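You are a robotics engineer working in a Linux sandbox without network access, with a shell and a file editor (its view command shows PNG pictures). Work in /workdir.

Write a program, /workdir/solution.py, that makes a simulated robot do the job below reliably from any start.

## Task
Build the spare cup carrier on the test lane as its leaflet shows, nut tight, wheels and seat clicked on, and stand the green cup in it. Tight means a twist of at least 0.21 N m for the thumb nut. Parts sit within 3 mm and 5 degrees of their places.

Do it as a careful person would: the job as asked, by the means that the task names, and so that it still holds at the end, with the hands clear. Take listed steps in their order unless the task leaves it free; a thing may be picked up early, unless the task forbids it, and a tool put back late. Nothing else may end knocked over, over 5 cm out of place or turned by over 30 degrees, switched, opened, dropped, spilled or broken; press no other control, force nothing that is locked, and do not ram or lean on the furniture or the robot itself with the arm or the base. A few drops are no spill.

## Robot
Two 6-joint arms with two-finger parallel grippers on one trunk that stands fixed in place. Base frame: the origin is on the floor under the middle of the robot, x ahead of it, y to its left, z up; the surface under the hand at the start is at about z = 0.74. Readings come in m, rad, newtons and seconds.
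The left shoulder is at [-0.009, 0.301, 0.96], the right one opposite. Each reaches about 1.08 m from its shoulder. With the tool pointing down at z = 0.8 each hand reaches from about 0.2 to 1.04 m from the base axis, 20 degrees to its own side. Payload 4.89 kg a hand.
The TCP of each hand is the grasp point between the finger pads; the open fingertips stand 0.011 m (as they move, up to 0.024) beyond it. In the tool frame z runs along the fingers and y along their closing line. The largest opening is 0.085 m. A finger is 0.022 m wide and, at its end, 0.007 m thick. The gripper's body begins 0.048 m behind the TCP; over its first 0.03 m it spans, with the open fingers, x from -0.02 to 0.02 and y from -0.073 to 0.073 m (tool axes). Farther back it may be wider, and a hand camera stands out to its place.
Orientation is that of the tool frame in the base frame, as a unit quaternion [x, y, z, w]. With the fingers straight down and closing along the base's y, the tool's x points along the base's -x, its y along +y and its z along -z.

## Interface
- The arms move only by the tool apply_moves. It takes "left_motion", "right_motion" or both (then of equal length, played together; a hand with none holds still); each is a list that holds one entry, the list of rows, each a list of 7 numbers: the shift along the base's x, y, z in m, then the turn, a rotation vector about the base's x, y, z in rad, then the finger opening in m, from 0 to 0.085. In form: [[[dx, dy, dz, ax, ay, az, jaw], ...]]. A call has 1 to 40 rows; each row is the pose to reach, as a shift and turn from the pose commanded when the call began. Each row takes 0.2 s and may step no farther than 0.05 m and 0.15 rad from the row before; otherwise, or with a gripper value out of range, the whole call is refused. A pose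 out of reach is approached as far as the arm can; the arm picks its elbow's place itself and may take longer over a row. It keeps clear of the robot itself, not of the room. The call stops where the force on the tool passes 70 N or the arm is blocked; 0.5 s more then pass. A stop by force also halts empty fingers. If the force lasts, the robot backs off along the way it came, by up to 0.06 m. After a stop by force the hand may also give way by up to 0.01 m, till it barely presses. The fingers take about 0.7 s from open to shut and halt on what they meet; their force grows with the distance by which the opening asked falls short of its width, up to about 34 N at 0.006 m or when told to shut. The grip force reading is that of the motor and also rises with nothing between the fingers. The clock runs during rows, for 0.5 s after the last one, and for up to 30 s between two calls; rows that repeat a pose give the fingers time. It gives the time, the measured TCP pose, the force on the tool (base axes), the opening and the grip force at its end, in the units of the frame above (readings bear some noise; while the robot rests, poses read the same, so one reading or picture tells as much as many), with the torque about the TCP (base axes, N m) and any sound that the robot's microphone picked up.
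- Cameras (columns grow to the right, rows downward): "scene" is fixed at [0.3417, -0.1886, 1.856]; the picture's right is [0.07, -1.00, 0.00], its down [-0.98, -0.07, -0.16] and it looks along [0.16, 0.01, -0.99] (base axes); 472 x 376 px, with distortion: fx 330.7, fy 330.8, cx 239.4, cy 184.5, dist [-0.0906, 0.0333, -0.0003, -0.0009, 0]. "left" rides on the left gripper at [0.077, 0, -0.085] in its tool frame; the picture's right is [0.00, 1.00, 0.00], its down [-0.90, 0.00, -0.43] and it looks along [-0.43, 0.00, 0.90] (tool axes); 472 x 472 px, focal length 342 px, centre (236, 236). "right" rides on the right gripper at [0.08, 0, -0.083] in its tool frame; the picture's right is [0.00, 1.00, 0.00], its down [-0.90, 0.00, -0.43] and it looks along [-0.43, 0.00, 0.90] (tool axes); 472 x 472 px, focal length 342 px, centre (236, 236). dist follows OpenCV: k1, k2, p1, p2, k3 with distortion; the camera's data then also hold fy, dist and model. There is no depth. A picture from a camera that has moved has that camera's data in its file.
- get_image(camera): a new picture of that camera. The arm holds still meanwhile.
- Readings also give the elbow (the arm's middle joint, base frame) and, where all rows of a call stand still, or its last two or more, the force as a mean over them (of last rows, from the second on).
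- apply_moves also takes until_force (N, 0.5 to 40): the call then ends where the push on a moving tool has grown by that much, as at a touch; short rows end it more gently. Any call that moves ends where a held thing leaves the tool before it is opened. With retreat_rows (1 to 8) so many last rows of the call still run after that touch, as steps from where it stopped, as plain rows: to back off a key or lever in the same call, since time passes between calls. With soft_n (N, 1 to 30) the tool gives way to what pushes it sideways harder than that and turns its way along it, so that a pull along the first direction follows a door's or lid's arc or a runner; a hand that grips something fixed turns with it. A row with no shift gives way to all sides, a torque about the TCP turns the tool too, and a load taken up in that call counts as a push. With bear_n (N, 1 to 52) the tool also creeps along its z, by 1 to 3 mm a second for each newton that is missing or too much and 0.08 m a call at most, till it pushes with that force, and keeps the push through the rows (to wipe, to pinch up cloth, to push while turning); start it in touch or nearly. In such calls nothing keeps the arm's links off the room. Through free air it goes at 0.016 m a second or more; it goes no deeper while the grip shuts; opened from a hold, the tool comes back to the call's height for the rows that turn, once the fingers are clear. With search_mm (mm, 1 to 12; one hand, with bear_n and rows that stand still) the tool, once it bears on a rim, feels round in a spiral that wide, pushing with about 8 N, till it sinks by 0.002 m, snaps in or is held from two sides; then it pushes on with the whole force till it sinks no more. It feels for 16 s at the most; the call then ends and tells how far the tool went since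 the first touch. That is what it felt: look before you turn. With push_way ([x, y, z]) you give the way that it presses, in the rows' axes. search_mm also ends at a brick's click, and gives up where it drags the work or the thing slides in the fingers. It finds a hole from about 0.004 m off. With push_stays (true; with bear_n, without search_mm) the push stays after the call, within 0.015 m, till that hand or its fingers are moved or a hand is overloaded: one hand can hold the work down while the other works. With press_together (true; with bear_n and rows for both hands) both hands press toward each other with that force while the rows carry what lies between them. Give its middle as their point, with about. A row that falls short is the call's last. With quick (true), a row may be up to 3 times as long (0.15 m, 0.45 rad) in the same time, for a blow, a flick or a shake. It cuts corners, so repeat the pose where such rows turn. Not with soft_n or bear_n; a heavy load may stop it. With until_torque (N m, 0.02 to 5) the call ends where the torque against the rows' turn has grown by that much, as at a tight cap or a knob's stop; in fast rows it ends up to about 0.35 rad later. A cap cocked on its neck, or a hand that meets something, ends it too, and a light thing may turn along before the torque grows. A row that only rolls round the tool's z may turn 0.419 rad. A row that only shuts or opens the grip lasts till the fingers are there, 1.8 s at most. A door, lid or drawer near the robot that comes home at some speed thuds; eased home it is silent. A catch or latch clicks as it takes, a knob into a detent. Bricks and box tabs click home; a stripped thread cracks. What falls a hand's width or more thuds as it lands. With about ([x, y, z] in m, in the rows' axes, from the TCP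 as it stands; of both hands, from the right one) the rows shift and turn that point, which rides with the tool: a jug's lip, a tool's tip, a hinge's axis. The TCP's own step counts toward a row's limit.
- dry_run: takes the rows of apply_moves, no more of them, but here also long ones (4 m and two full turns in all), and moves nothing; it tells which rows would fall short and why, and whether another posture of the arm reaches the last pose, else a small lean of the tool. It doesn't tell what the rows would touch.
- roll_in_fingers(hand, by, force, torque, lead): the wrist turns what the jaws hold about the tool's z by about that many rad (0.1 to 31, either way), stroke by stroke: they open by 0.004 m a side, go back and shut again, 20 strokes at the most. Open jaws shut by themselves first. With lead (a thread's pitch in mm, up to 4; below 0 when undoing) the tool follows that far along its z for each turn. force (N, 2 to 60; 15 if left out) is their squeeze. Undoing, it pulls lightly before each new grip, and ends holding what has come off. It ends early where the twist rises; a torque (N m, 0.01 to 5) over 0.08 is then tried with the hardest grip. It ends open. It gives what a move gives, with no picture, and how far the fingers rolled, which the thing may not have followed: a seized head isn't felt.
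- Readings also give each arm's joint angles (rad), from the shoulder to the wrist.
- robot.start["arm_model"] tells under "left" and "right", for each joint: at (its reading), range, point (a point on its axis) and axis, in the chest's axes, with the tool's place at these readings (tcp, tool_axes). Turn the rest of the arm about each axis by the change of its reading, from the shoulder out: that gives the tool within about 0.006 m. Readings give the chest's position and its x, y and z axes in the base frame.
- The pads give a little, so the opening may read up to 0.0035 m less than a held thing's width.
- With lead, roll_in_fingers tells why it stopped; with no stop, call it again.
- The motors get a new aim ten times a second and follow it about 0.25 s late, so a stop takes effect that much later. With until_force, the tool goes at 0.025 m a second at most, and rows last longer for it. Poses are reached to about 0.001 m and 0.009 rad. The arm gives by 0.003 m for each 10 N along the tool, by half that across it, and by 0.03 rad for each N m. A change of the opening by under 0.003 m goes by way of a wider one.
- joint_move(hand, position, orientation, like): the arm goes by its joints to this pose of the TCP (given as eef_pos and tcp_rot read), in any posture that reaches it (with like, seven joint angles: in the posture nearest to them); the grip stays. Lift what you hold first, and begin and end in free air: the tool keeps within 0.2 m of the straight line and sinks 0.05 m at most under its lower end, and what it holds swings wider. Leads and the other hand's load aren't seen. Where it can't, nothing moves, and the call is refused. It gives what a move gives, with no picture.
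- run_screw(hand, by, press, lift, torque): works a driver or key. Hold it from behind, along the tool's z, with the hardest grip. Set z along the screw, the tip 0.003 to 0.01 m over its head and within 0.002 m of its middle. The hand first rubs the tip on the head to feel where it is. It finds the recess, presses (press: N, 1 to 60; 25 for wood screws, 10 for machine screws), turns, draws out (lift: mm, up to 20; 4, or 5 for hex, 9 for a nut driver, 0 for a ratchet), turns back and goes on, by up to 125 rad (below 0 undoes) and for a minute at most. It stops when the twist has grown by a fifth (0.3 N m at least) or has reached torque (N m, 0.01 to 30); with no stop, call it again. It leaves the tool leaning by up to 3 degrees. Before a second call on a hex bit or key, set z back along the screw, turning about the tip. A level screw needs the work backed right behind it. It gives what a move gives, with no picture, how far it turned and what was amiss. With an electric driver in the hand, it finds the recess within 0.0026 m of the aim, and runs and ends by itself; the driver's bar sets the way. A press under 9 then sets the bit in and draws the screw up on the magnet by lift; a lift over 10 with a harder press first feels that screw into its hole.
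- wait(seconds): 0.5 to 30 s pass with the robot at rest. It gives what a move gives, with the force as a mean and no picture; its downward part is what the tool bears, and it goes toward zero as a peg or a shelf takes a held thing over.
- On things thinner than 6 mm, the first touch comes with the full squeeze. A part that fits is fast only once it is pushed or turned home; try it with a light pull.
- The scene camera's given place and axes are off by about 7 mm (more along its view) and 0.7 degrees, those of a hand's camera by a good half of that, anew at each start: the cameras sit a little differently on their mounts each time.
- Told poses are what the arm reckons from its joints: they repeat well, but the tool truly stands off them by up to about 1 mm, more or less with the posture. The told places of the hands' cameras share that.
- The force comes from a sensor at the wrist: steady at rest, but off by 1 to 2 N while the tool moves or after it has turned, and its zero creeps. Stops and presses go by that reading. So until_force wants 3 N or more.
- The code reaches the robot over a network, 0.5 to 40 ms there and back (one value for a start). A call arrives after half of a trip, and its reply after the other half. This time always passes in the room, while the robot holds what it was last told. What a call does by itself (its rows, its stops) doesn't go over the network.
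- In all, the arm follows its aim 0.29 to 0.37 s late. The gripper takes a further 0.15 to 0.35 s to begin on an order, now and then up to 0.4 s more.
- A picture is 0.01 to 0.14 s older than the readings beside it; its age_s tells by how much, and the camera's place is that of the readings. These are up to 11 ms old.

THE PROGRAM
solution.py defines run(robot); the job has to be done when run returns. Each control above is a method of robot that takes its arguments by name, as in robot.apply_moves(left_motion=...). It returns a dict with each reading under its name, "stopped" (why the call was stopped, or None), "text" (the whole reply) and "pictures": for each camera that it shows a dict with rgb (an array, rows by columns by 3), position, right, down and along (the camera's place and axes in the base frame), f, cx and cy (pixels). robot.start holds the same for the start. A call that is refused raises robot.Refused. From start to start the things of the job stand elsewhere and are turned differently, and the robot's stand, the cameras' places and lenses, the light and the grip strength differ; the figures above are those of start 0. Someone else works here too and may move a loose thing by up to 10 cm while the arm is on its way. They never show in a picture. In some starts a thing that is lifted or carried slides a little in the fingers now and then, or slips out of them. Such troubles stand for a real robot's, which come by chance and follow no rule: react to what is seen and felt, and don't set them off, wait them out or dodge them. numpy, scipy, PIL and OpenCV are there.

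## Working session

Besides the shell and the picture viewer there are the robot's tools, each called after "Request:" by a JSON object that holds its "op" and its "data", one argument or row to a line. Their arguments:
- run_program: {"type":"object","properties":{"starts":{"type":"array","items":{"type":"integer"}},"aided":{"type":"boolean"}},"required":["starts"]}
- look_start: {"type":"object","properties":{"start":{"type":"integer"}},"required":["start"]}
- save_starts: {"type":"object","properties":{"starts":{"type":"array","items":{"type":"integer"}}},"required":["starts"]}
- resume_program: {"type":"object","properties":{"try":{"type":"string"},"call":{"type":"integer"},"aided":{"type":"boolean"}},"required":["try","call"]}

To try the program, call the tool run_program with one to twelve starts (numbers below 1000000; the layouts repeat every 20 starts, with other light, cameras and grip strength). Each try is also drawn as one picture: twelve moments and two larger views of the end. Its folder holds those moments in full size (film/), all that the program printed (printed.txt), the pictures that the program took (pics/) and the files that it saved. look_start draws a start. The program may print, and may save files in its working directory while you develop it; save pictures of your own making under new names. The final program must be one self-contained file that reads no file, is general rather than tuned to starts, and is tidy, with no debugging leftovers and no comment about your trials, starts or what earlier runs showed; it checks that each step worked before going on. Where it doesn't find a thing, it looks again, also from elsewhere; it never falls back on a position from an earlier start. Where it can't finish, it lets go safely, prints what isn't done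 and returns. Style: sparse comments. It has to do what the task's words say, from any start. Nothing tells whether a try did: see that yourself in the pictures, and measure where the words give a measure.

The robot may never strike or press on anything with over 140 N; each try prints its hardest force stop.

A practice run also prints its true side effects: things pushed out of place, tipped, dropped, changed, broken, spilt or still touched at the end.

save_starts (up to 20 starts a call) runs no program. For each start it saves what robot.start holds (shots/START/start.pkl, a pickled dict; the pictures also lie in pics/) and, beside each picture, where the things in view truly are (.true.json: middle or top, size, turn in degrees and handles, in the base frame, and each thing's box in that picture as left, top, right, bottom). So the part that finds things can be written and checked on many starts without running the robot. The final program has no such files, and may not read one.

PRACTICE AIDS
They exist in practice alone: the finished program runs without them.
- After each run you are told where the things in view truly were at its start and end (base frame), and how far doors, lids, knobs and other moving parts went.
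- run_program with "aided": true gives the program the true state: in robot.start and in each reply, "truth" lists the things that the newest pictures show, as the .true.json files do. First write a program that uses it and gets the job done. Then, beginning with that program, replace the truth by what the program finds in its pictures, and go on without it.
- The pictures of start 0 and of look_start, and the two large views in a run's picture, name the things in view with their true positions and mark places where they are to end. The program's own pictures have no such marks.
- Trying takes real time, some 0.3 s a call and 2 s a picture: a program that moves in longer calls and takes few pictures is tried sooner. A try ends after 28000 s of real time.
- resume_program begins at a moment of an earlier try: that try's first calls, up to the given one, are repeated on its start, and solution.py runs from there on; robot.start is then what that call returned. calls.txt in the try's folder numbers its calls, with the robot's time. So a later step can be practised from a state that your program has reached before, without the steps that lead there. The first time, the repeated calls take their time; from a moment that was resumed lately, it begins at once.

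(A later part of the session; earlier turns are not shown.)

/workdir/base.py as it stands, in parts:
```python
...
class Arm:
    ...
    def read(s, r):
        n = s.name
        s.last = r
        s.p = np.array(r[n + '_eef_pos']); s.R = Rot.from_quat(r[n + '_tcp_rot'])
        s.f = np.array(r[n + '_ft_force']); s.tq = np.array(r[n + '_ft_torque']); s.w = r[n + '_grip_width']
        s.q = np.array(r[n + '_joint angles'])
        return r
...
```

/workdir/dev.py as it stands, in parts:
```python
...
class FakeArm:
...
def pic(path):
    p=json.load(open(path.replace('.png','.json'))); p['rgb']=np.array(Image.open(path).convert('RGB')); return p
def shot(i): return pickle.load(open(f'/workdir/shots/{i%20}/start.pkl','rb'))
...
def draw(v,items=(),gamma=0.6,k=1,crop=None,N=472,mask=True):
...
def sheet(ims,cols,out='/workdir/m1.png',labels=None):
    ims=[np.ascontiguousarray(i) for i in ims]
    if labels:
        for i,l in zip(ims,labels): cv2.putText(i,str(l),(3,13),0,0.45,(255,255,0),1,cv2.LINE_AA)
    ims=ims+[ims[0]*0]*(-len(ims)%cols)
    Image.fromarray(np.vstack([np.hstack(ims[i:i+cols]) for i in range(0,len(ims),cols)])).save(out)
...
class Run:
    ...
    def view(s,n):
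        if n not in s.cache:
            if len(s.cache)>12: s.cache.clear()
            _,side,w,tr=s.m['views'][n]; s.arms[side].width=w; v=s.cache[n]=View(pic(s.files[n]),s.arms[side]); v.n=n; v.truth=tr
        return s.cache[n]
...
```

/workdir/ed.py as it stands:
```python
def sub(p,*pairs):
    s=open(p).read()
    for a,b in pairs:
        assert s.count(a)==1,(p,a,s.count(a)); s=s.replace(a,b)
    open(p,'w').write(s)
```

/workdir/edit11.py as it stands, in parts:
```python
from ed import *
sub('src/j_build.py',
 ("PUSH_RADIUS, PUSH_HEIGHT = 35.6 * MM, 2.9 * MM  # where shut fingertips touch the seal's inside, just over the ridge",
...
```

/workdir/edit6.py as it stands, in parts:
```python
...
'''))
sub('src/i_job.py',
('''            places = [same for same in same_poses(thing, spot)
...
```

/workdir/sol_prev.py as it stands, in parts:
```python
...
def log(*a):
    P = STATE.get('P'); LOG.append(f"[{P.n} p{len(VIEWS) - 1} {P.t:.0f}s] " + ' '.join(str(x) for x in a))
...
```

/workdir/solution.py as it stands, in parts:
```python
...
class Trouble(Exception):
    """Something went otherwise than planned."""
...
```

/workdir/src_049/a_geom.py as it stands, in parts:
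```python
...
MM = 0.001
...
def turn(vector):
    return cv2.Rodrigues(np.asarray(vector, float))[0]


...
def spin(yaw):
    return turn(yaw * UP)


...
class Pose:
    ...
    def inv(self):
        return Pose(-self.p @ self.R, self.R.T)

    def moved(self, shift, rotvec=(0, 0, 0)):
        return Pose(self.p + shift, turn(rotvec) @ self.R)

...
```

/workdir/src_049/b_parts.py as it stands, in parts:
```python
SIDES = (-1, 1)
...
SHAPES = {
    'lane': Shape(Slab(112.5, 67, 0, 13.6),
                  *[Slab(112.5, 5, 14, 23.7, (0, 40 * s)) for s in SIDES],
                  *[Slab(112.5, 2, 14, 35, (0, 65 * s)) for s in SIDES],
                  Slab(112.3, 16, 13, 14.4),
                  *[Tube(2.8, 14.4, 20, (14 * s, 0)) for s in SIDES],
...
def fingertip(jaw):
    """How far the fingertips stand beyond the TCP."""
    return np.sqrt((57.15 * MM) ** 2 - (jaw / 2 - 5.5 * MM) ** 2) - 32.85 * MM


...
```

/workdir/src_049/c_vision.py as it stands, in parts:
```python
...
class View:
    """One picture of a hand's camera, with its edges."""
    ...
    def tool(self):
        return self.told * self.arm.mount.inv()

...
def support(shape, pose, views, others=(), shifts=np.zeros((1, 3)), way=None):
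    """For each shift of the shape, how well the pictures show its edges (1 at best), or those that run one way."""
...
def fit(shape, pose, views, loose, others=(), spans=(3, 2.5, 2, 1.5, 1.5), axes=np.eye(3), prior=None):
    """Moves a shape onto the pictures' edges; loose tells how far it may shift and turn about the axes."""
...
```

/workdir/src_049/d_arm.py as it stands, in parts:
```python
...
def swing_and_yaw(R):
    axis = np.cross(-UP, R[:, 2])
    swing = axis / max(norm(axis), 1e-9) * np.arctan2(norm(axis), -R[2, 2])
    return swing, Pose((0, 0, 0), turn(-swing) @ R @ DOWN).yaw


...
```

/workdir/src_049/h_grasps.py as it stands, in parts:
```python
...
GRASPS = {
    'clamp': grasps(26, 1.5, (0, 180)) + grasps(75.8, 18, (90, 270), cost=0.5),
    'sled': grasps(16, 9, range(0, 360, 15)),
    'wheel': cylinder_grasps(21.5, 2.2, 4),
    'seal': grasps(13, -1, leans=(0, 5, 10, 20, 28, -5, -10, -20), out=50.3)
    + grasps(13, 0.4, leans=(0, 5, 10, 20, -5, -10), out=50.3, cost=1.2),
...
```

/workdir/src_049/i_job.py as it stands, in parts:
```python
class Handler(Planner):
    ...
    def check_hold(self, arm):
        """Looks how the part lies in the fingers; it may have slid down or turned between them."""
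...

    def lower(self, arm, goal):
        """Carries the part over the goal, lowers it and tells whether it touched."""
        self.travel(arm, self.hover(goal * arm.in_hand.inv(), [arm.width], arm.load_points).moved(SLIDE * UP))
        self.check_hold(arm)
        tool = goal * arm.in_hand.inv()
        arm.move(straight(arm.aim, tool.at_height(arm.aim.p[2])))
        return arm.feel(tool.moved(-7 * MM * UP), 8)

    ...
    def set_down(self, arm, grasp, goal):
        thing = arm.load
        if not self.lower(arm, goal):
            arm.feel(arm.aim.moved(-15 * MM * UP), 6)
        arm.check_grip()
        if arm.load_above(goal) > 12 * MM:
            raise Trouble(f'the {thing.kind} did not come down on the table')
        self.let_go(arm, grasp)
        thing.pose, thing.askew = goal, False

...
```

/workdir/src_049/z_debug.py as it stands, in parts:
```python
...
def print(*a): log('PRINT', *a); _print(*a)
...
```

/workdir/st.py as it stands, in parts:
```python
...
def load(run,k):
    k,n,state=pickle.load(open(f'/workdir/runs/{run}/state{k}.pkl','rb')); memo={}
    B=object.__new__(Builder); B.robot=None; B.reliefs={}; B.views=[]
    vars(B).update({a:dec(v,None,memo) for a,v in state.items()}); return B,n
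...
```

```bash
cd /workdir; cat src/d_arm.py | sed -n 1,260p; grep -n "def find_again" -A45 src/g_scout.py
```

```text
class Trouble(Exception):
    """Something went otherwise than planned."""


class Misplaced(Trouble):
    """A part is not where it was taken to be."""

    def __init__(self, thing, why='is not where it was seen'):
        super().__init__(f'the {thing.kind} {why}')
        self.thing = thing


class UpsideDown(Trouble):
    """A part that looks the same both ways up does not take hold."""


class Failure(Exception):
    """The job cannot go on."""


OPEN = 0.085
DOWN = np.diag([-1.0, 1.0, -1.0])
BALL = np.array([way for way in itertools.product((-1, 0, 1), repeat=3) if np.abs(way).sum() in (1, 3)], float)
BALL /= norm(BALL)[:, None]
TRUNK = np.array(list(itertools.product([0.11], np.linspace(-0.42, 0.42, 13), (0.8, 0.88, 0.96))))


def attitude(yaw, lean=0.0, roll=0.0):
    """The tool pointing down, leant about its closing line (camera up) and rolled across it."""
    return spin(yaw) @ turn([roll, 0, 0]) @ turn([0, lean, 0]) @ DOWN


def swing_and_yaw(R):
    axis = np.cross(-UP, R[:, 2])
    swing = axis / max(norm(axis), 1e-9) * np.arctan2(norm(axis), -R[2, 2])
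    return swing, Pose((0, 0, 0), turn(-swing) @ R @ DOWN).yaw


def straight(start, end, step=0.04):
    shift, rotvec = end.p - start.p, turn_of(end.R @ start.R.T)
    count = int(max(1, np.ceil(norm(shift) / step), np.ceil(norm(rotvec) / 0.1)))
    return [start.moved(shift * k / count, rotvec * k / count) for k in range(1, count + 1)]


def sweep(start, end, laps, timing, bows=(0, 0), step=0.035):
    """A way, straight or bowed aside, on which the tool turns early, evenly or late, with some extra laps of yaw."""
    (swing0, yaw0), (swing1, yaw1) = swing_and_yaw(start.R), swing_and_yaw(end.R)
    yaw = wrap(yaw1 - yaw0) + 2 * np.pi * laps
    aside = np.cross(UP, end.p - start.p)
    guides = np.linspace(start.p, end.p, 4) + np.outer([0, *bows, 0], aside / max(norm(aside), 1e-9))
    share = 1.0 if timing == 0 else 0.5
    count = max(1, 3 * norm(np.diff(guides, axis=0)).max() / step, (abs(yaw) + norm(swing1 - swing0)) / 0.13 / share)
    poses = []
    for k in np.linspace(0, 1, int(np.ceil(count)) + 1)[1:]:
        done = np.clip((k - 0.5 * (timing > 0)) / share, 0, 1)
        R = turn(swing0 + done * (swing1 - swing0)) @ attitude(yaw0 + done * yaw)
        poses.append(Pose([(1 - k) ** 3, 3 * k * (1 - k) ** 2, 3 * k ** 2 * (1 - k), k ** 3] @ guides, R))
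    return poses


@functools.lru_cache(None)
def hand_points(jaw_mm):
    """Points on the fingers, and on the rest of the gripper, in the tool frame."""
    points = []
    for side in SIDES:
        cuts = finger_sections(jaw_mm * MM, side)
        for low, high in zip(cuts, cuts[1:]):
            for k in np.arange(0, 1, 4 * MM / (low[0, 2] - high[0, 2])):
                a, b, c, d = low + k * (high - low)
                for s, t in itertools.product(np.linspace(0, 1, 3), np.linspace(0, 1, 7)):
                    if s != 0.5 or t in (0, 1) or not points or (k == 0 and low is cuts[0]):
                        points.append((a + s * (b - a)) * (1 - t) + (d + s * (c - d)) * t)
    palm = [(x, y, -48) for x in (-20, 0, 20) for y in np.linspace(-40, 40, 7)]
    body = [(r * np.cos(a), r * np.sin(a), z) for r, z in ((30, -66), (40, -78), (43, -90), (43, -110), (43, -135))
            for a in np.linspace(0, 2 * np.pi, 14, endpoint=False)]
    camera = [np.add(at, radius * BALL) for at, radius in (((50, 0, -105), 18), ((84, 0, -97), 26))]
    return np.array(points), np.vstack([palm, body, *camera]) * MM


def hand_outline(jaw, load=None):
    """A few points on the fingers and on what they hold, in the tool frame."""
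    fingers, rest = hand_points(round(jaw / MM))
    return np.vstack([fingers[::9], rest[:21], *([] if load is None else [load[::3]])])


class Arm:
    def __init__(self, robot, side):
        self.robot, self.side = robot, side
        self.inward = 1 if side == 'right' else -1
        self.base = np.add(robot.start['chest position'], robot.start['arm_model'][side]['point'][0])
        self.offset, self.snaps, self.knocks, self.advance = np.zeros(3), 0, 0, 0
        self.load, self.in_hand, self.holds, self.held_width = None, None, False, 0
        self.note(robot.start)
        self.jaw = OPEN
        self.calibrated, self.mount_error = False, Pose((0, 0, 0))
        self.mount = self.pose.inv() * camera_pose(robot.start['pictures'][side])
        self.home = Pose(self.base + [0.29, 0.08 * self.inward - 0.04, 0.1], attitude(0))
        self.keep_off = TRUNK

    def note(self, reply):
        side = self.side
        turned = Rotation.from_quat(reply[side + '_tcp_rot']).as_matrix()
        self.pose = self.aim = Pose(reply[side + '_eef_pos'] + self.offset, turned)
        self.width, self.stopped, self.text = reply[side + '_grip_width'], reply['stopped'] or '', reply['text']
        self.holds &= self.width > self.held_width - 2.5 * MM and 'left the tool' not in self.stopped
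        self.snaps += any(line.startswith('heard') and 'snap' in line for line in self.text.splitlines())

    def take(self, thing, in_hand):
        self.load, self.in_hand, self.holds, self.held_width = thing, in_hand, True, self.width

    def unload(self):
        """Takes note that the load is no longer in the hand."""
        self.load.pose = self.pose * self.in_hand
        self.load, self.holds = None, False

    def check_grip(self):
        if not self.holds:
            raise Trouble(f'the {self.load.kind} has slipped out of the fingers')

    @property
    def load_points(self):
        return self.load and self.in_hand(self.load.shape.outside)

    def load_above(self, goal):
        return self.pose(self.in_hand.p)[2] - goal.p[2]

    @property
    def outline(self):
        return hand_outline(max(self.jaw, self.width), self.load_points)

    def rebase(self, offset):
        self.offset, self.base = offset, self.base + offset
        self.pose = self.aim = self.aim.moved(offset)

    def look(self):
        return View(self.robot.get_image(camera=self.side)['pictures'][self.side], self)

    def play(self, poses, **options):
        """Runs poses as the rows of one call and tells whether it came to their end."""
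        rows = [[*map(float, pose.p - self.aim.p), *map(float, turn_of(pose.R @ self.aim.R.T)), float(self.jaw)]
                for pose in poses]
        self.note(self.robot.apply_moves(**{self.side + '_motion': [rows]}, **options))
        if 'out of reach' in self.text:
            self.stopped = self.stopped or 'out of reach'
        if not self.stopped and 'bear_n' not in options:
            lag = self.pose.p - poses[-1].p, turn_of(self.pose.R @ poses[-1].R.T)
            share = 0.4 if norm(lag[0]) < 1.5 * MM and norm(lag[1]) < 0.02 else 0
            self.aim = poses[-1].moved(share * lag[0], share * lag[1])
        return not self.stopped

    def follow(self, poses, **options):
        while poses:
            angles = [norm(turn_of(pose.R @ self.aim.R.T)) for pose in poses[:40]]
            count = next((k for k, angle in enumerate(angles) if angle > 1.9), len(angles))
            if not self.play(poses[:count], **options):
                return False
            poses = poses[count:]
        return True

    def move(self, poses):
        goal, through = poses[-1], self.follow(poses)
        if through and norm(self.pose.p - goal.p) > 1.2 * MM:
            through = self.play([self.aim] * 3)
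        if through and norm(self.pose.p - goal.p) > 1.2 * MM:
            self.aim = self.pose
            self.feel(goal, 5)
        if not through or norm(self.pose.p - goal.p) > 5 * MM:
            self.aim = self.pose
            self.knocks += 'passed its limit' in self.stopped
            kind = Failure if self.knocks > 1 else Trouble
            raise kind(f'the {self.side} arm did not get through ({self.stopped})')

    def feel(self, goal, force, step=2 * MM):
        """Moves to the goal until something is touched, and tells whether that happened."""
        return not self.follow(straight(self.aim, goal, step), until_force=force)

    def press(self, force, **options):
        """Pushes straight down and ends barely touching."""
        if self.play([self.aim] * 8, bear_n=force, push_way=[0, 0, -1], **options):
            self.feel(self.aim.moved(-6 * MM * UP), 3, step=MM)

    def screw(self, angle, pitch, **options):
        reply = self.robot.roll_in_fingers(hand=self.side, by=angle, lead=np.sign(angle) * pitch, **options)
        self.note(reply)
        self.jaw = self.width
        self.advance += reply['fingers rolled'] / (2 * np.pi) * pitch * MM

    def withdraw(self, pose):
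        self.move(straight(self.aim, pose, 0.012))

    def grip(self, jaw):
        self.jaw = jaw
        self.play([self.aim])

    def joints(self, pose):
        """The elbow and wrist points and the last joint's angle for a tool pose, or None out of reach."""
        third = pose.p - 0.242 * pose.R[:, 2]
        x, y = (third - self.base)[:2]
        if np.hypot(x, y) < 0.25:
            return None
        heading = np.arctan2(y, x) - self.inward * np.arcsin(0.134 / np.hypot(x, y))
        ahead, across = spin(heading).T[:2]
        axis = np.cross(pose.R[:, 2], across)
        if norm(axis) < 0.35:
            return None
        axis /= norm(axis)
        second = third - 0.1 * axis
        first = second - self.inward * 0.127 * across
        out, up = (first - self.base) @ ahead, first[2] - self.base[2]
        stretch = np.hypot(out, up)
        twist = np.arctan2(np.cross(axis, pose.R[:, 0]) @ pose.R[:, 2], -axis @ pose.R[:, 0])
        if not 0.18 < stretch < 0.811 or abs(twist) > 2.98:
            return None
        rise = np.arctan2(up, out) + np.arccos((0.425 ** 2 + stretch ** 2 - 0.392 ** 2) / (0.85 * stretch))
        elbow = self.base + 0.425 * (np.cos(rise) * ahead + np.sin(rise) * UP)
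        spine = [elbow + k * (first - elbow) for k in np.linspace(0, 1, 7)]
        spine += [(first + second) / 2, second, second - 0.015 * axis, third, third - 0.015 * pose.R[:, 2],
                  third + 0.06 * pose.R[:, 2]]
        folded = (norm(spine[:7] - pose([0, 0, -0.1])) < 0.132).any()
        if folded or (norm(self.keep_off[:, None] - [*spine, pose([0, 0, -0.06]), pose(self.mount.p)]) < 0.14).any():
            return None
        return np.array(spine), twist, stretch
272:    def find_again(self, thing):
273-        """Forgets where a part was and looks for it, first around that place."""
274-        self.things.remove(thing)
275-        self.headroom = thing.shape.high
276-        self.search_table(np.r_[thing.middle[:2], TABLE], thing)
277-        self.headroom = 0
278-        found = [other for other in self.things if other.kind == thing.kind][-1]
279-        found.has_fallen = thing.has_fallen or found.toppled
280-        # Small parts look alike from both ends; one that tips over points away from where it stood.
281-        pointing = thing.pose.R[:, 2] if thing.toppled else (found.middle - thing.middle) * found.toppled
282-        if found.kind in SMALL and pointing @ found.pose.R[:, 2] < -0.2 * norm(pointing):
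283-            found.pose = found.pose * found.shape.end_for_end
284-
285-    def check_places(self, views, but):
286-        """Makes sure that the loose parts in these pictures have not been moved."""
287-        shifts = np.array(list(itertools.product(range(-3, 4), range(-3, 4), [0]))) * MM
288-        for thing in self.standing:
289-            if thing.kind in {**LARGE, **SMALL} and not thing.fixed and thing is not but:
290-                others = [other.body for other in self.standing if other is not thing]
291-                showing = [view for view in views if view.sees(thing.points[::3], others).mean() > 0.6]
292-                if showing and support(thing.shape, thing.pose, showing[-1:], others, shifts).max() < 0.18:
293-                    raise Misplaced(thing)
```

```bash
cd /workdir; sed -n 40,70p dev.py; grep -h "  hold " runs/0[2-4]*/log.txt | awk '{for(i=1;i<=NF;i++) if($i=="hold"){print $(i+1),$(i+2)}}' | python -c "
import sys,collections,numpy as np
D=collections.defaultdict(list)
for l in sys.stdin:
    k,v=l.split(); D[k].append(float(v))
for k,v in D.items(): print(k,len(v),np.sort(v)[:14],np.median(v))
"; grep -H "  hold " runs/0[1-4]*/log.txt | grep -E "weight|slug|wheel|nut" | awk '{ if ($NF+0>4 && $NF+0<176) print }' | cut -c1-200 | head -20; grep -n "def cylinder_grasps" -A16 src/h_grasps.py; grep -n "^class Grasp" -A14 src/h_grasps.py; sed -n 36,62p src/c_vision.py; ls runs/0[3-4]*/meta.pkl | wc -l
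```

```text
    m=pickle.load(open(d+'/meta.pkl','rb')); arms={}
    for side,(p,R,ep,eR,*o) in m['arms'].items():
        a=FakeArm.__new__(FakeArm); a.mount=Pose(p,R); a.mount_error=Pose(ep,eR); a.calibrated=True; a.side=side; a.load=None; a.offset=o[0] if o else np.zeros(3); arms[side]=a
    vs=[]
    files=[f for f in sorted(glob.glob(d+'/pics/*.png'),key=lambda f:(int(f.split('/')[-1].split('_')[0]),f)) if 'scene' not in f]
    for n,((_,side,w,tr),f) in enumerate(zip(m['views'],files)):
        if n>upto or (pick is not None and n not in pick): continue
        arms[side].width=w; v=View(pic(f),arms[side]); v.n=n; v.truth=tr; vs.append(v)
    return vs,Pose(*m['lane']),m
def true_pose(t): return Pose([*t['centre'][:2],TABLE+0.01*(t['name']=='drum seal')],spin(np.radians(t['yaw'])))

def rebench(d,upto=10**9):
    vs,lane,m=load_run(d,upto); B=Builder.__new__(Builder) if 'Builder' in globals() else Scout.__new__(Scout); B.floor=TABLE+.11; B.reliefs={}; B.active=None; B.views=vs; B.left,B.right=B.arms=(vs[0].arm,vs[1].arm)
    B.lane=Thing('lane',lane); B.lane.fixed=True; B.things=[B.lane]; B.walls=[]; B.leaflet=None
    return B,m
def recal(B):
    for a in B.arms: a.calibrated=False; a.mount_error=Pose([0,0,0]); a.offset=np.zeros(3)
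    for a in B.arms: B.adjust(a,[v for v in B.views[2:] if v.arm is a][:8])
class Run:
    def __init__(s,d):
        s.d=d; s.m=m=pickle.load(open(d+'/meta.pkl','rb')); s.arms={}; s.cache={}
        for side,(p,R,ep,eR,o) in m['arms'].items():
            a=FakeArm.__new__(FakeArm); a.mount=Pose(p,R); a.mount_error=Pose(ep,eR); a.calibrated=True; a.side=side; a.offset=o; a.load=None; s.arms[side]=a
        s.files=[f for f in sorted(glob.glob(d+'/pics/*.png'),key=lambda f:(int(f.split('/')[-1].split('_')[0]),f)) if 'scene' not in f]
        s.lane=Pose(*m['lane'])
        s.recs=[(tag,kind,ns,Pose(*p),[(k,Pose(*q)) for k,q in oth]) for tag,kind,ns,p,oth in m['recs']]
    def view(s,n):
        if n not in s.cache:
            if len(s.cache)>12: s.cache.clear()
            _,side,w,tr=s.m['views'][n]; s.arms[side].width=w; v=s.cache[n]=View(pic(s.files[n]),s.arms[side]); v.n=n; v.truth=tr
        return s.cache[n]
clamp 54 [0.61 0.63 0.63 0.64 0.65 0.65 0.66 0.66 0.66 0.66 0.66 0.67 0.67 0.67] 0.705
sled 52 [0.43 0.48 0.48 0.5  0.51 0.51 0.51 0.52 0.52 0.53 0.53 0.53 0.54 0.54] 0.56
wheel 246 [0.12 0.15 0.17 0.18 0.19 0.2  0.22 0.25 0.26 0.28 0.29 0.35 0.35 0.37] 0.56
seal 49 [0.45 0.47 0.51 0.54 0.55 0.56 0.6  0.61 0.61 0.62 0.62 0.62 0.64 0.64] 0.7
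drum 46 [0.55 0.55 0.55 0.55 0.57 0.57 0.58 0.58 0.58 0.59 0.6  0.6  0.6  0.6 ] 0.63
nut 79 [0.27 0.36 0.37 0.43 0.43 0.46 0.47 0.48 0.49 0.5  0.51 0.52 0.52 0.53] 0.63
weight 81 [-0.01  0.35  0.45  0.45  0.5   0.54  0.55  0.55  0.55  0.56  0.56  0.56
  0.57  0.57] 0.67
slug 76 [0.13 0.19 0.2  0.21 0.26 0.28 0.29 0.32 0.33 0.34 0.35 0.36 0.36 0.37] 0.46
seat 33 [0.56 0.59 0.62 0.63 0.63 0.64 0.64 0.66 0.66 0.66 0.66 0.67 0.67 0.67] 0.68
cup 46 [0.4  0.52 0.53 0.55 0.56 0.57 0.58 0.58 0.58 0.59 0.59 0.6  0.61 0.61] 0.66
runs/013_start0/log.txt:[110 p45 200s]   hold wheel 0.27 d [-0.27 -0.03  0.  ] rot [ 0.08 -0.27  0.  ] w 22.0/22.0
runs/013_start0/log.txt:[132 p52 231s]   hold wheel 0.24 d [-0.26 -0.29  0.03] rot [ 0.18 -0.18  0.  ] w 21.3/21.3
runs/013_start0/log.txt:[154 p59 259s]   hold wheel 0.49 d [ 0.2  -0.35  0.07] rot [-0.03 -0.27  0.  ] w 21.3/21.3
runs/013_start0/log.txt:[237 p90 372s]   hold wheel 0.38 d [-0.1  -0.42  0.1 ] rot [-0.28 -0.44 -0.1 ] w 21.3/21.3
runs/013_start0/log.txt:[305 p111 464s]   hold nut 0.52 d [-0.54  0.1   0.1 ] rot [0.02 0.03 0.  ] w 27.2/27.2
runs/013_start0/log.txt:[329 p118 654s]   hold weight 0.53 d [-0.09  0.21  0.09] rot [-0.8   0.35 -0.  ] w 24.9/24.9
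runs/013_start0/log.txt:[352 p125 688s]   hold weight 0.63 d [-0.19 -0.29 -0.01] rot [-0.07 -0.79  0.  ] w 24.9/24.9
runs/013_start0/log.txt:[374 p132 721s]   hold slug 0.33 d [ 0.32 -0.36  0.05] rot [-0.09 -0.58 -0.  ] w 13.7/13.7
runs/013_start0/log.txt:[396 p139 750s]   hold slug 0.27 d [ 0.95 -0.09  0.1 ] rot [-0.07 -0.64  0.  ] w 14.1/14.1
runs/014_start1/log.txt:[114 p45 224s]   hold wheel 0.40 d [ 0.71 -0.54  0.07] rot [-0.32  0.06  0.  ] w 21.5/21.5
runs/014_start1/log.txt:[136 p52 251s]   hold wheel 0.41 d [ 0.52 -0.66  0.08] rot [-0.25 -0.08  0.  ] w 21.8/21.8
runs/014_start1/log.txt:[158 p59 274s]   hold wheel 0.46 d [ 0.55 -0.31  0.08] rot [-0.25  0.05 -0.  ] w 21.5/21.5
runs/014_start1/log.txt:[181 p66 308s]   hold wheel 0.56 d [ 0.87 -0.59  0.04] rot [-0.16  0.12 -0.14] w 21.1/21.1
runs/014_start1/log.txt:[245 p85 406s]   hold nut 0.44 d [ 0.2  -0.7   0.07] rot [-0.28  0.06 -0.05] w 27.8/27.8
runs/014_start1/log.txt:[263 p90 434s]   hold nut 0.73 d [ 0.38 -1.05  0.15] rot [-0.51  0.3   0.  ] w 27.4/27.4
runs/014_start1/log.txt:[288 p97 631s]   hold weight 0.68 d [ 0.03 -1.01  0.06] rot [-0.51 -0.41 -0.  ] w 24.8/24.8
runs/014_start2/log.txt:[113 p45 210s]   hold wheel 0.64 d [ 0.12 -0.1   0.1 ] rot [-0.06  0.36  0.  ] w 21.5/21.5
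runs/014_start2/log.txt:[135 p52 236s]   hold wheel 0.62 d [ 0.15 -0.    0.11] rot [-0.05  0.06 -0.  ] w 21.3/21.5
runs/014_start2/log.txt:[158 p59 270s]   hold wheel 0.56 d [-1.78 -0.02  0.  ] rot [0.04 0.32 0.01] w 22.0/22.0
runs/014_start2/log.txt:[181 p66 301s]   hold wheel 0.52 d [-0.12  0.   -0.04] rot [-0.06 -0.35 -0.  ] w 21.5/21.5
49:def cylinder_grasps(width, deep, shallow):
50-    found = grasps(width, deep) + grasps(width, shallow, cost=0.25)
51-    for side in SIDES:
52-        found += grasps(width, shallow, leans=(0, 15, -15), aside=5 * side, cost=0.7)
53-    return found
54-
55-
56-def righting_grasps(width, tip, radius, yaws=(0,)):
57-    """Steep grasps, which suit a part both lying on its side and upright."""
58-    found = []
59-    for lean in (52, 60, 67, -28, -36):
60-        overhang = (11 + min(11 * abs(np.sin(np.radians(lean))), 8)) * np.cos(np.radians(lean)) - radius + 1.8
61-        found += grasps(width, tip, yaws, [lean], aside=np.sign(lean) * max(overhang, 0), cost=0.7 * (lean < 0))
62-    return found
63-
64-
65-GRASPS = {
3:class Grasp:
4-    """The tool's pose in the frame of the part that it holds; the fingers come and go wider by the two plays."""
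5-
6-    def __init__(self, width, pose, cost, plays=(11, 6), fall=1, axial=False):
7-        self.width, self.pose, self.cost, self.fall, self.axial = width * MM, pose, cost, fall * MM, axial
8-        self.wide, self.ajar = (min(self.width + play * MM, OPEN) for play in plays)
9-        self.frail = False
10-
11-    def gentle(self):
12-        """The same grasp for a part that gives under the squeeze and widens above the fingers."""
13-        grasp = copy.copy(self)
14-        grasp.frail, grasp.ajar, grasp.wide = True, OPEN, OPEN
15-        return grasp
16-
17-    def moved(self, by):
    @property
    def tool(self):
        return self.told * self.arm.mount.inv()

    def pixels(self, P):
        q = self.pose.inv()(P)
        return q[..., :2] / np.maximum(q[..., 2:], 0.01) * self.f + self.centre

    def beside_fingers(self):
        free = np.zeros(self.light.shape, np.uint8)
        free[2:-25, 2:-2] = 1
        for side in SIDES:
            cuts = self.pixels(self.tool(finger_sections(self.jaw, side))).round().astype(np.int32)
            for pair in zip(cuts, cuts[1:]):
                cv2.fillConvexPoly(free, cv2.convexHull(np.vstack(pair)), 0)
        return cv2.erode(free, np.ones((7, 7) if self.arm.calibrated else (25, 9), np.uint8))

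    def at(self, image, uv):
        col = np.clip(np.rint(uv[..., 0]).astype(int), 0, image.shape[1] - 1)
        row = np.clip(np.rint(uv[..., 1]).astype(int), 0, image.shape[0] - 1)
        return image[row, col]

    def sees(self, P, others=()):
        seen = self.at(self.free, self.pixels(P)) > 0
        for shape, pose in others:
            if seen.any():
                seen[seen] = ~shape.hides(pose.inv()(P[seen]), pose.inv()(self.pose.p))
43
```

```bash
cd /workdir; cat > t70.py <<'E'
from dev import *
def test(view,kind,held):
    shape=SHAPES[kind]; axes=spin(swing_and_yaw(view.tool.R)[1]); grip=view.tool([0,0,fingertip(view.jaw)-5*MM]); large=False
    def fitted(drops,turns,asides=(0,)):
        shifts = np.array(list(itertools.product(asides, np.arange(-2.4, 2.5, 0.8), drops))) * MM @ axes.T
        swung = [Pose(grip, turn(angle * axes[:, 1])) * held.moved(-grip) for angle in np.radians(turns)]
        scores = np.array([support(shape, pose, [view], shifts=shifts) for pose in swung])
        which, shift = np.unravel_index(scores.argmax(), scores.shape)
        loose = [0.15 * MM, 0.7 * MM, 1.5 * MM, 0.02, 0.005, 0.02]
        pose = fit(shape, swung[which].moved(shifts[shift]), [view], loose, spans=(4, 3, 2, 2, 1.5), axes=axes)[0]
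        return support(shape, pose, [view])[0], pose, turns[which], (shifts[shift]@axes/MM).round(1)
    a=fitted(np.arange(-3.5,1.1,0.5),[0]); b=fitted(np.arange(-13,-3.9,0.6),[0])
    t=time.process_time(); c=fitted(np.arange(-13,5,0.8),[s*x for s in SIDES for x in range(18,91,6)],range(-8,9)); t=time.process_time()-t
    return a,b,c,t
ims=[];lab=[]
def show(tag,v,kind,held,path):
    a,b,c,t=test(v,kind,held); print(tag,kind,f'{a[0]:.2f} {b[0]:.2f} swung {c[0]:.2f}',c[2],c[3],f'{t:.1f}s',flush=True)
    v.rgb=pic(path)['rgb']; ims.append(draw(v,[(SHAPES[kind],c[1])],crop=(SHAPES[kind],c[1]),N=160,mask=False)); lab.append(f'{max(a[0],b[0]):.2f} {c[0]:.2f} {c[2]}')
d='runs/050_start93/pics/'
s=shot(13); p0=pic(d+'000_right.png')
arm=FakeArm(s,'right'); arm.calibrated=True; arm.side='right'; arm.width=0.0247
g=GRASPS['weight'][0]
for n in (342,368,374):
    f=d+f'{n}_right.png'; v=View(pic(f),arm); show(n,v,'weight',v.tool*g.pose.inv(),f)
for dd in sorted(glob.glob('runs/0[2-4]*/meta.pkl')):
    dd=dd[:-9]
    try: R=Run(dd)
    except Exception as e: continue
    L=[l for l in open(dd+'/log.txt') if '  hold ' in l]
    H=[r for r in R.recs if r[0]=='hold']
    for r in H:
        l=[x for x in L if f' p{r[2][0]+1} ' in x or f' p{r[2][0]} ' in x]
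        if not l or r[1] not in ('weight','slug','wheel','nut'): continue
        sc=float(l[0].split('hold')[1].split()[1])
        if sc<0.36:
            try: show(dd[5:]+f' {sc} '+l[0].split('true')[-1].strip()[-30:],R.view(r[2][0]),r[1],r[4][0][1],R.files[r[2][0]])
            except Exception as e: print(dd,e)
sheet(ims,9,labels=lab)
E
timeout 200 python t70.py
```

```text
342 weight 0.69 0.68 swung 0.62 18 [ 1.   1.6 -5. ] 0.6s
368 weight 0.19 0.21 swung 0.66 -66 [-6.   1.6 -2.6] 0.7s
374 weight 0.19 0.18 swung 0.35 60 [4.  2.4 3. ] 0.7s
023_start21 0.21 [-1.1  0.2 -1.6] tilt 0 slug 0.04 0.03 swung 0.27 -42 [-4.  -1.6  2.2] 0.2s
023_start21 0.13 [-1.4  1.5 -0.1] tilt 1 slug 0.08 0.03 swung 0.28 -36 [4.  0.8 2.2] 0.2s
023_start21 0.28 [-1.8  0.9  0.4] tilt 1 slug 0.05 0.03 swung 0.27 -42 [ 7.   2.4 -0.2] 0.2s
023_start21 0.2 [-2.2  1.1 -0.3] tilt 1 slug 0.07 0.04 swung 0.28 -36 [-0.   0.8 -1. ] 0.2s
025_start30 0.35 [ 0.5  0.1 -0. ] tilt 0 wheel 0.39 0.39 swung 0.47 -18 [-5.   0.   3.8] 0.4s
025_start30 0.26 [ 0.4 -0.1 -0.3] tilt 0 slug 0.26 0.09 swung 0.17 -42 [ 8.  -0.8  0.6] 0.2s
025_start31 0.26 [ 0.   3.7 -2.5] tilt 180 wheel 0.67 0.26 swung 0.59 -30 [ 7.   0.8 -8.2] 0.6s
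025_start31 0.29 [ -3.3  -2.  -12.1] tilt 178 wheel 0.15 0.29 swung 0.31 42 [ 8.  -2.4  3.8] 0.5s
025_start31 0.15 [-0.7  1.7 -5.4] tilt 179 wheel 0.12 0.15 swung 0.52 30 [8.  1.6 3. ] 0.5s
025_start31 0.19 [-0.2  4.7 -4.9] tilt 179 wheel 0.18 0.18 swung 0.56 30 [8.  2.4 3. ] 0.5s
025_start31 0.22 [-2.4 -2.3 -1.1] tilt 178 wheel 0.21 0.18 swung 0.49 30 [ 7.   2.4 -7.4] 0.6s
025_start31 0.18 [-1.5 -0.6 -2.1] tilt 179 wheel 0.67 0.14 swung 0.35 24 [ 7.  -2.4  2.2] 0.8s
025_start31 0.2 [-1.7  1.1 -1.2] tilt 180 wheel 0.38 0.21 swung 0.62 -18 [  2.    1.6 -11.4] 0.7s
025_start31 0.17 [ 1.1  1.  -4.4] tilt 179 wheel 0.55 0.41 swung 0.62 -18 [ 1.   1.6 -2.6] 0.6s
025_start31 0.25 [ 2.2  0.5 -4. ] tilt 179 wheel 0.69 0.68 swung 0.64 -18 [ 1.   0.8 -7.4] 0.6s
025_start35 0.35 [-1.3  0.4 -0.2] tilt 0 wheel 0.49 0.34 swung 0.57 -18 [-4.  -0.8  3.8] 0.6s
025_start35 0.35 [-1.1  0.8 -0.6] tilt 0 weight 0.51 0.50 swung 0.47 18 [  5.   0. -13.] 0.8s
026_start32 0.19 [-0.6  1.5 -0.8] tilt 1 slug 0.19 0.17 swung 0.68 -90 [-7.  -2.4 -5. ] 0.2s
026_start33 0.27 [ 1.7  1.  -1.2] tilt 0 nut 0.68 0.61 swung 0.75 24 [-2.  -0.8 -5. ] 0.6s
026_start35 0.35 [-0.9  0.6  0.2] tilt 0 slug 0.36 0.14 swung 0.36 -66 [ 1.  -0.8  3.8] 0.2s
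027_start40 0.12 [-0.5 -0.2 -5.4] tilt 179 wheel 0.13 0.16 swung 0.33 48 [8.  2.4 4.6] 0.5s
027_start41 -0.01 [-1.5 -1.3 -0.6] tilt 90 weight 0.03 0.04 swung 0.49 -24 [1.  2.4 2.2] 0.2s
027_start42 0.28 [-0.9 -0.7 -2.5] tilt 177 wheel 0.25 0.13 swung 0.32 60 [ 7.  -2.4  3.8] 0.4s
033_start37 0.32 [-0.8 -0.5 -0.1] tilt 0 slug 0.32 0.07 swung 0.45 66 [ -8.    2.4 -13. ] 0.3s
033_start54 0.33 [-0.7 -2.8 -0. ] tilt 0 slug 0.63 0.50 swung 0.64 18 [-3.  -1.6 -6.6] 0.4s
037_start64 0.34 [-0.4 -0.6 -2.4] tilt 0 slug 0.09 0.37 swung 0.39 -84 [  1.    0.  -10.6] 0.2s
043_start84 0.29 [-1.5 -1.5  0.3] tilt 0 slug 0.41 0.04 swung 0.49 60 [-2.   0.  -1.8] 0.2s
```

View /workdir/m1.png

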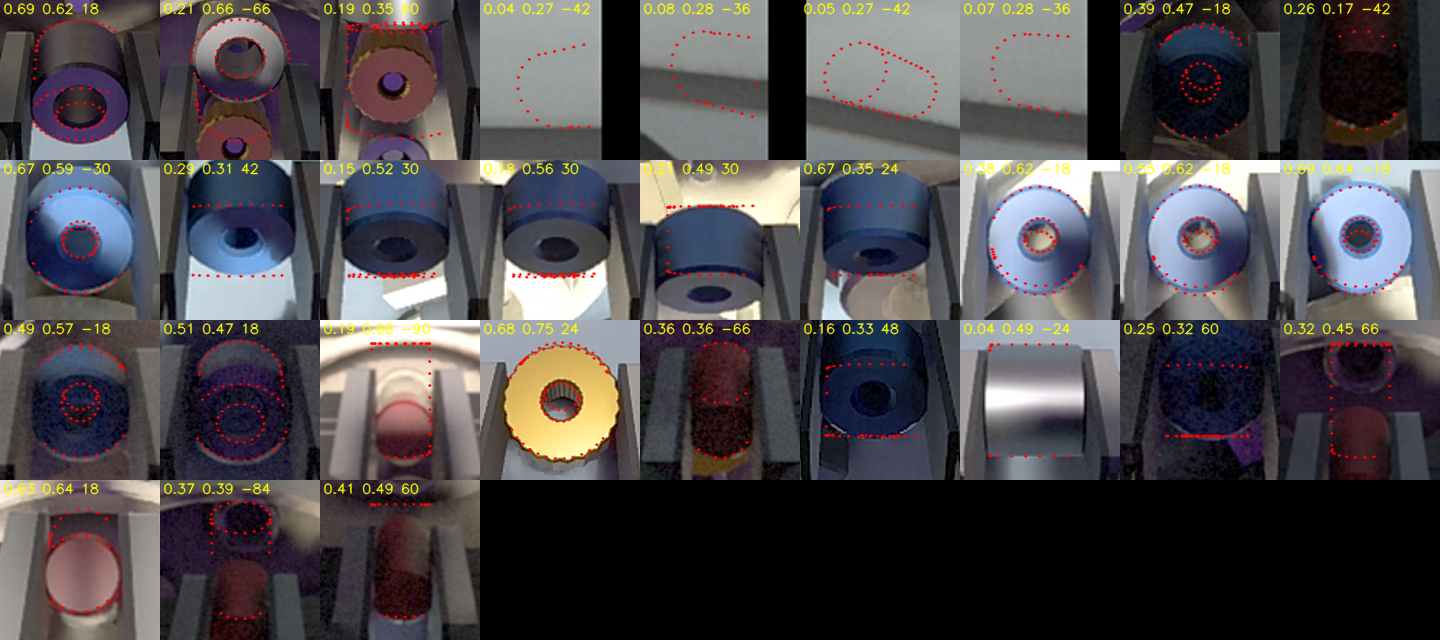

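```bash
cd /workdir; cat > edit12.py <<'E'
from ed import *
sub('src/i_job.py',
 ('''    def lower(self, arm, goal):
        """Carries the part over the goal, lowers it and tells whether it touched."""''',
  '''    def lower(self, arm, goal, strict=False):
        """Carries the part over the goal, lowers it and tells whether it touched; strictly, only if seen upright."""'''),
 ('''        self.check_hold(arm)
        tool = goal * arm.in_hand.inv()''',
  '''        if self.check_hold(arm) < 0.28 and strict:
            raise Trouble(f'the {arm.load.kind} is not upright in the fingers')
        tool = goal * arm.in_hand.inv()'''))
sub('src/j_build.py',
 ('''            self.lower(arm, goal)
''', '''            self.lower(arm, goal, strict=step.kind == 'weight')  # a swung weight would wedge behind its post
'''))
E
python edit12.py; ./build.sh final; awk 'length>120' solution.py | wc -l; diff final_049.py solution.py; cp solution.py final_051.py; python -c "import ast;ast.parse(open('solution.py').read())"
```

```text
2035 solution.py
0
1694,1695c1694,1695
<     def lower(self, arm, goal):
<         """Carries the part over the goal, lowers it and tells whether it touched."""
---
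>     def lower(self, arm, goal, strict=False):
>         """Carries the part over the goal, lowers it and tells whether it touched; strictly, only if seen upright."""
1697c1697,1698
<         self.check_hold(arm)
---
>         if self.check_hold(arm) < 0.28 and strict:
>             raise Trouble(f'the {arm.load.kind} is not upright in the fingers')
1795c1796
<             self.lower(arm, goal)
---
>             self.lower(arm, goal, strict=step.kind == 'weight')  # a swung weight would wedge behind its post
```

Request:
{"op": "run_program", "data": {
  "starts": [93,97]
}}

```text
start 93: the program ran to its end; ended at 1202 s after 517 calls; force stops 0; side effects: none; picture: runs/051_start93/film.png
truly, at the start (base frame, m): belt clamp middle [0.528, -0.304, 0.761], turned 178.0 degrees; carrier sled middle [0.468, 0.005, 0.761], turned -86.0 degrees; drum seal middle [0.822, -0.104, 0.752], turned -98.0 degrees; carrier drum middle [0.719, 0.15, 0.759], turned -22.0 degrees; ballast weight middle [0.506, -0.127, 0.751], turned 54.0 degrees; sensor slug middle [0.604, -0.149, 0.753], turned -111.0 degrees; ballast weight middle [0.448, -0.54, 0.751], turned 45.0 degrees; sensor slug middle [0.568, -0.208, 0.753], turned -38.0 degrees; test cup middle [0.931, -0.493, 0.793], turned -2.0 degrees; guide wheel middle [0.635, -0.48, 0.747], turned -104.0 degrees; guide wheel middle [0.599, -0.589, 0.747], turned -85.0 degrees; guide wheel middle [0.562, -0.25, 0.747], turned -150.0 degrees; guide wheel middle [0.494, -0.235, 0.747], turned 59.0 degrees; thumb nut middle [0.568, -0.081, 0.747], turned 144.0 degrees; cup seat middle [0.709, -0.358, 0.754], turned 127.0 degrees; seal rest middle [0.822, -0.104, 0.745], turned -98.0 degrees
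truly, at the end (base frame, m): belt clamp middle [0.682, -0.14, 0.776], turned -90.0 degrees; carrier sled middle [0.682, -0.141, 0.785], turned -90.0 degrees; carrier drum middle [0.682, -0.141, 0.795], turned -90.0 degrees; ballast weight middle [0.682, -0.108, 0.791], turned 54.0 degrees; sensor slug middle [0.721, -0.142, 0.793], turned -111.0 degrees; ballast weight middle [0.682, -0.174, 0.791], turned 108.0 degrees; sensor slug middle [0.644, -0.141, 0.793], turned -133.0 degrees; test cup middle [0.683, -0.143, 0.872], turned 26.0 degrees; guide wheel middle [0.632, -0.201, 0.779], turned -74.0 degrees; guide wheel middle [0.632, -0.081, 0.779], turned -33.0 degrees; guide wheel middle [0.732, -0.081, 0.779], turned -135.0 degrees; guide wheel middle [0.732, -0.201, 0.779], turned 56.0 degrees; thumb nut middle [0.682, -0.141, 0.801], turned 117.0 degrees; cup seat middle [0.682, -0.141, 0.823], turned 142.0 degrees; orange valve cap middle [0.612, 0.37, 0.756], turned 90.0 degrees; yellow valve cap middle [0.612, 0.43, 0.756], turned 90.0 degrees
the weight is not where it was seen
the right arm did not get through (stopped in row 8 (right hand): the held thing left the tool; the commanded pose is now the measured one)
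the carrier is built and the cup stands in it

start 97: the program ran to its end; ended at 907 s after 437 calls; force stops 0; side effects: none; picture: runs/051_start97/film.png
truly, at the start (base frame, m): belt clamp middle [0.588, -0.495, 0.761], turned 82.0 degrees; carrier sled middle [0.68, 0.242, 0.761], turned 127.0 degrees; drum seal middle [0.867, 0.026, 0.752], turned -98.0 degrees; carrier drum middle [0.861, 0.198, 0.759], turned -99.0 degrees; ballast weight middle [0.67, -0.245, 0.751], turned 153.0 degrees; sensor slug middle [0.627, -0.27, 0.753], turned 106.0 degrees; ballast weight middle [0.534, -0.131, 0.751], turned -119.0 degrees; sensor slug middle [0.724, -0.444, 0.753], turned -80.0 degrees; test cup middle [0.821, -0.462, 0.793], turned -2.0 degrees; guide wheel middle [0.477, -0.173, 0.747], turned -15.0 degrees; guide wheel middle [0.73, -0.286, 0.747], turned -54.0 degrees; guide wheel middle [0.688, -0.389, 0.747], turned 177.0 degrees; guide wheel middle [0.586, -0.264, 0.747], turned -22.0 degrees; thumb nut middle [0.867, -0.123, 0.747], turned 38.0 degrees; cup seat middle [0.85, -0.27, 0.754], turned -6.0 degrees; seal rest middle [0.867, 0.026, 0.745], turned -98.0 degrees
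truly, at the end (base frame, m): belt clamp middle [0.732, -0.09, 0.775], turned 90.0 degrees; carrier sled middle [0.732, -0.091, 0.785], turned 90.0 degrees; carrier drum middle [0.732, -0.091, 0.795], turned -90.0 degrees; ballast weight middle [0.732, -0.124, 0.791], turned 160.0 degrees; test cup middle [0.732, -0.092, 0.872], turned 20.0 degrees; guide wheel middle [0.781, -0.03, 0.779], turned 8.0 degrees; guide wheel middle [0.782, -0.15, 0.779], turned -46.0 degrees; guide wheel middle [0.682, -0.151, 0.779], turned -160.0 degrees; guide wheel middle [0.681, -0.031, 0.779], turned -7.0 degrees; thumb nut middle [0.732, -0.091, 0.801], turned 26.0 degrees; cup seat middle [0.732, -0.091, 0.823], turned 10.0 degrees
the seat is not where it was seen
the carrier is built and the cup stands in it
```

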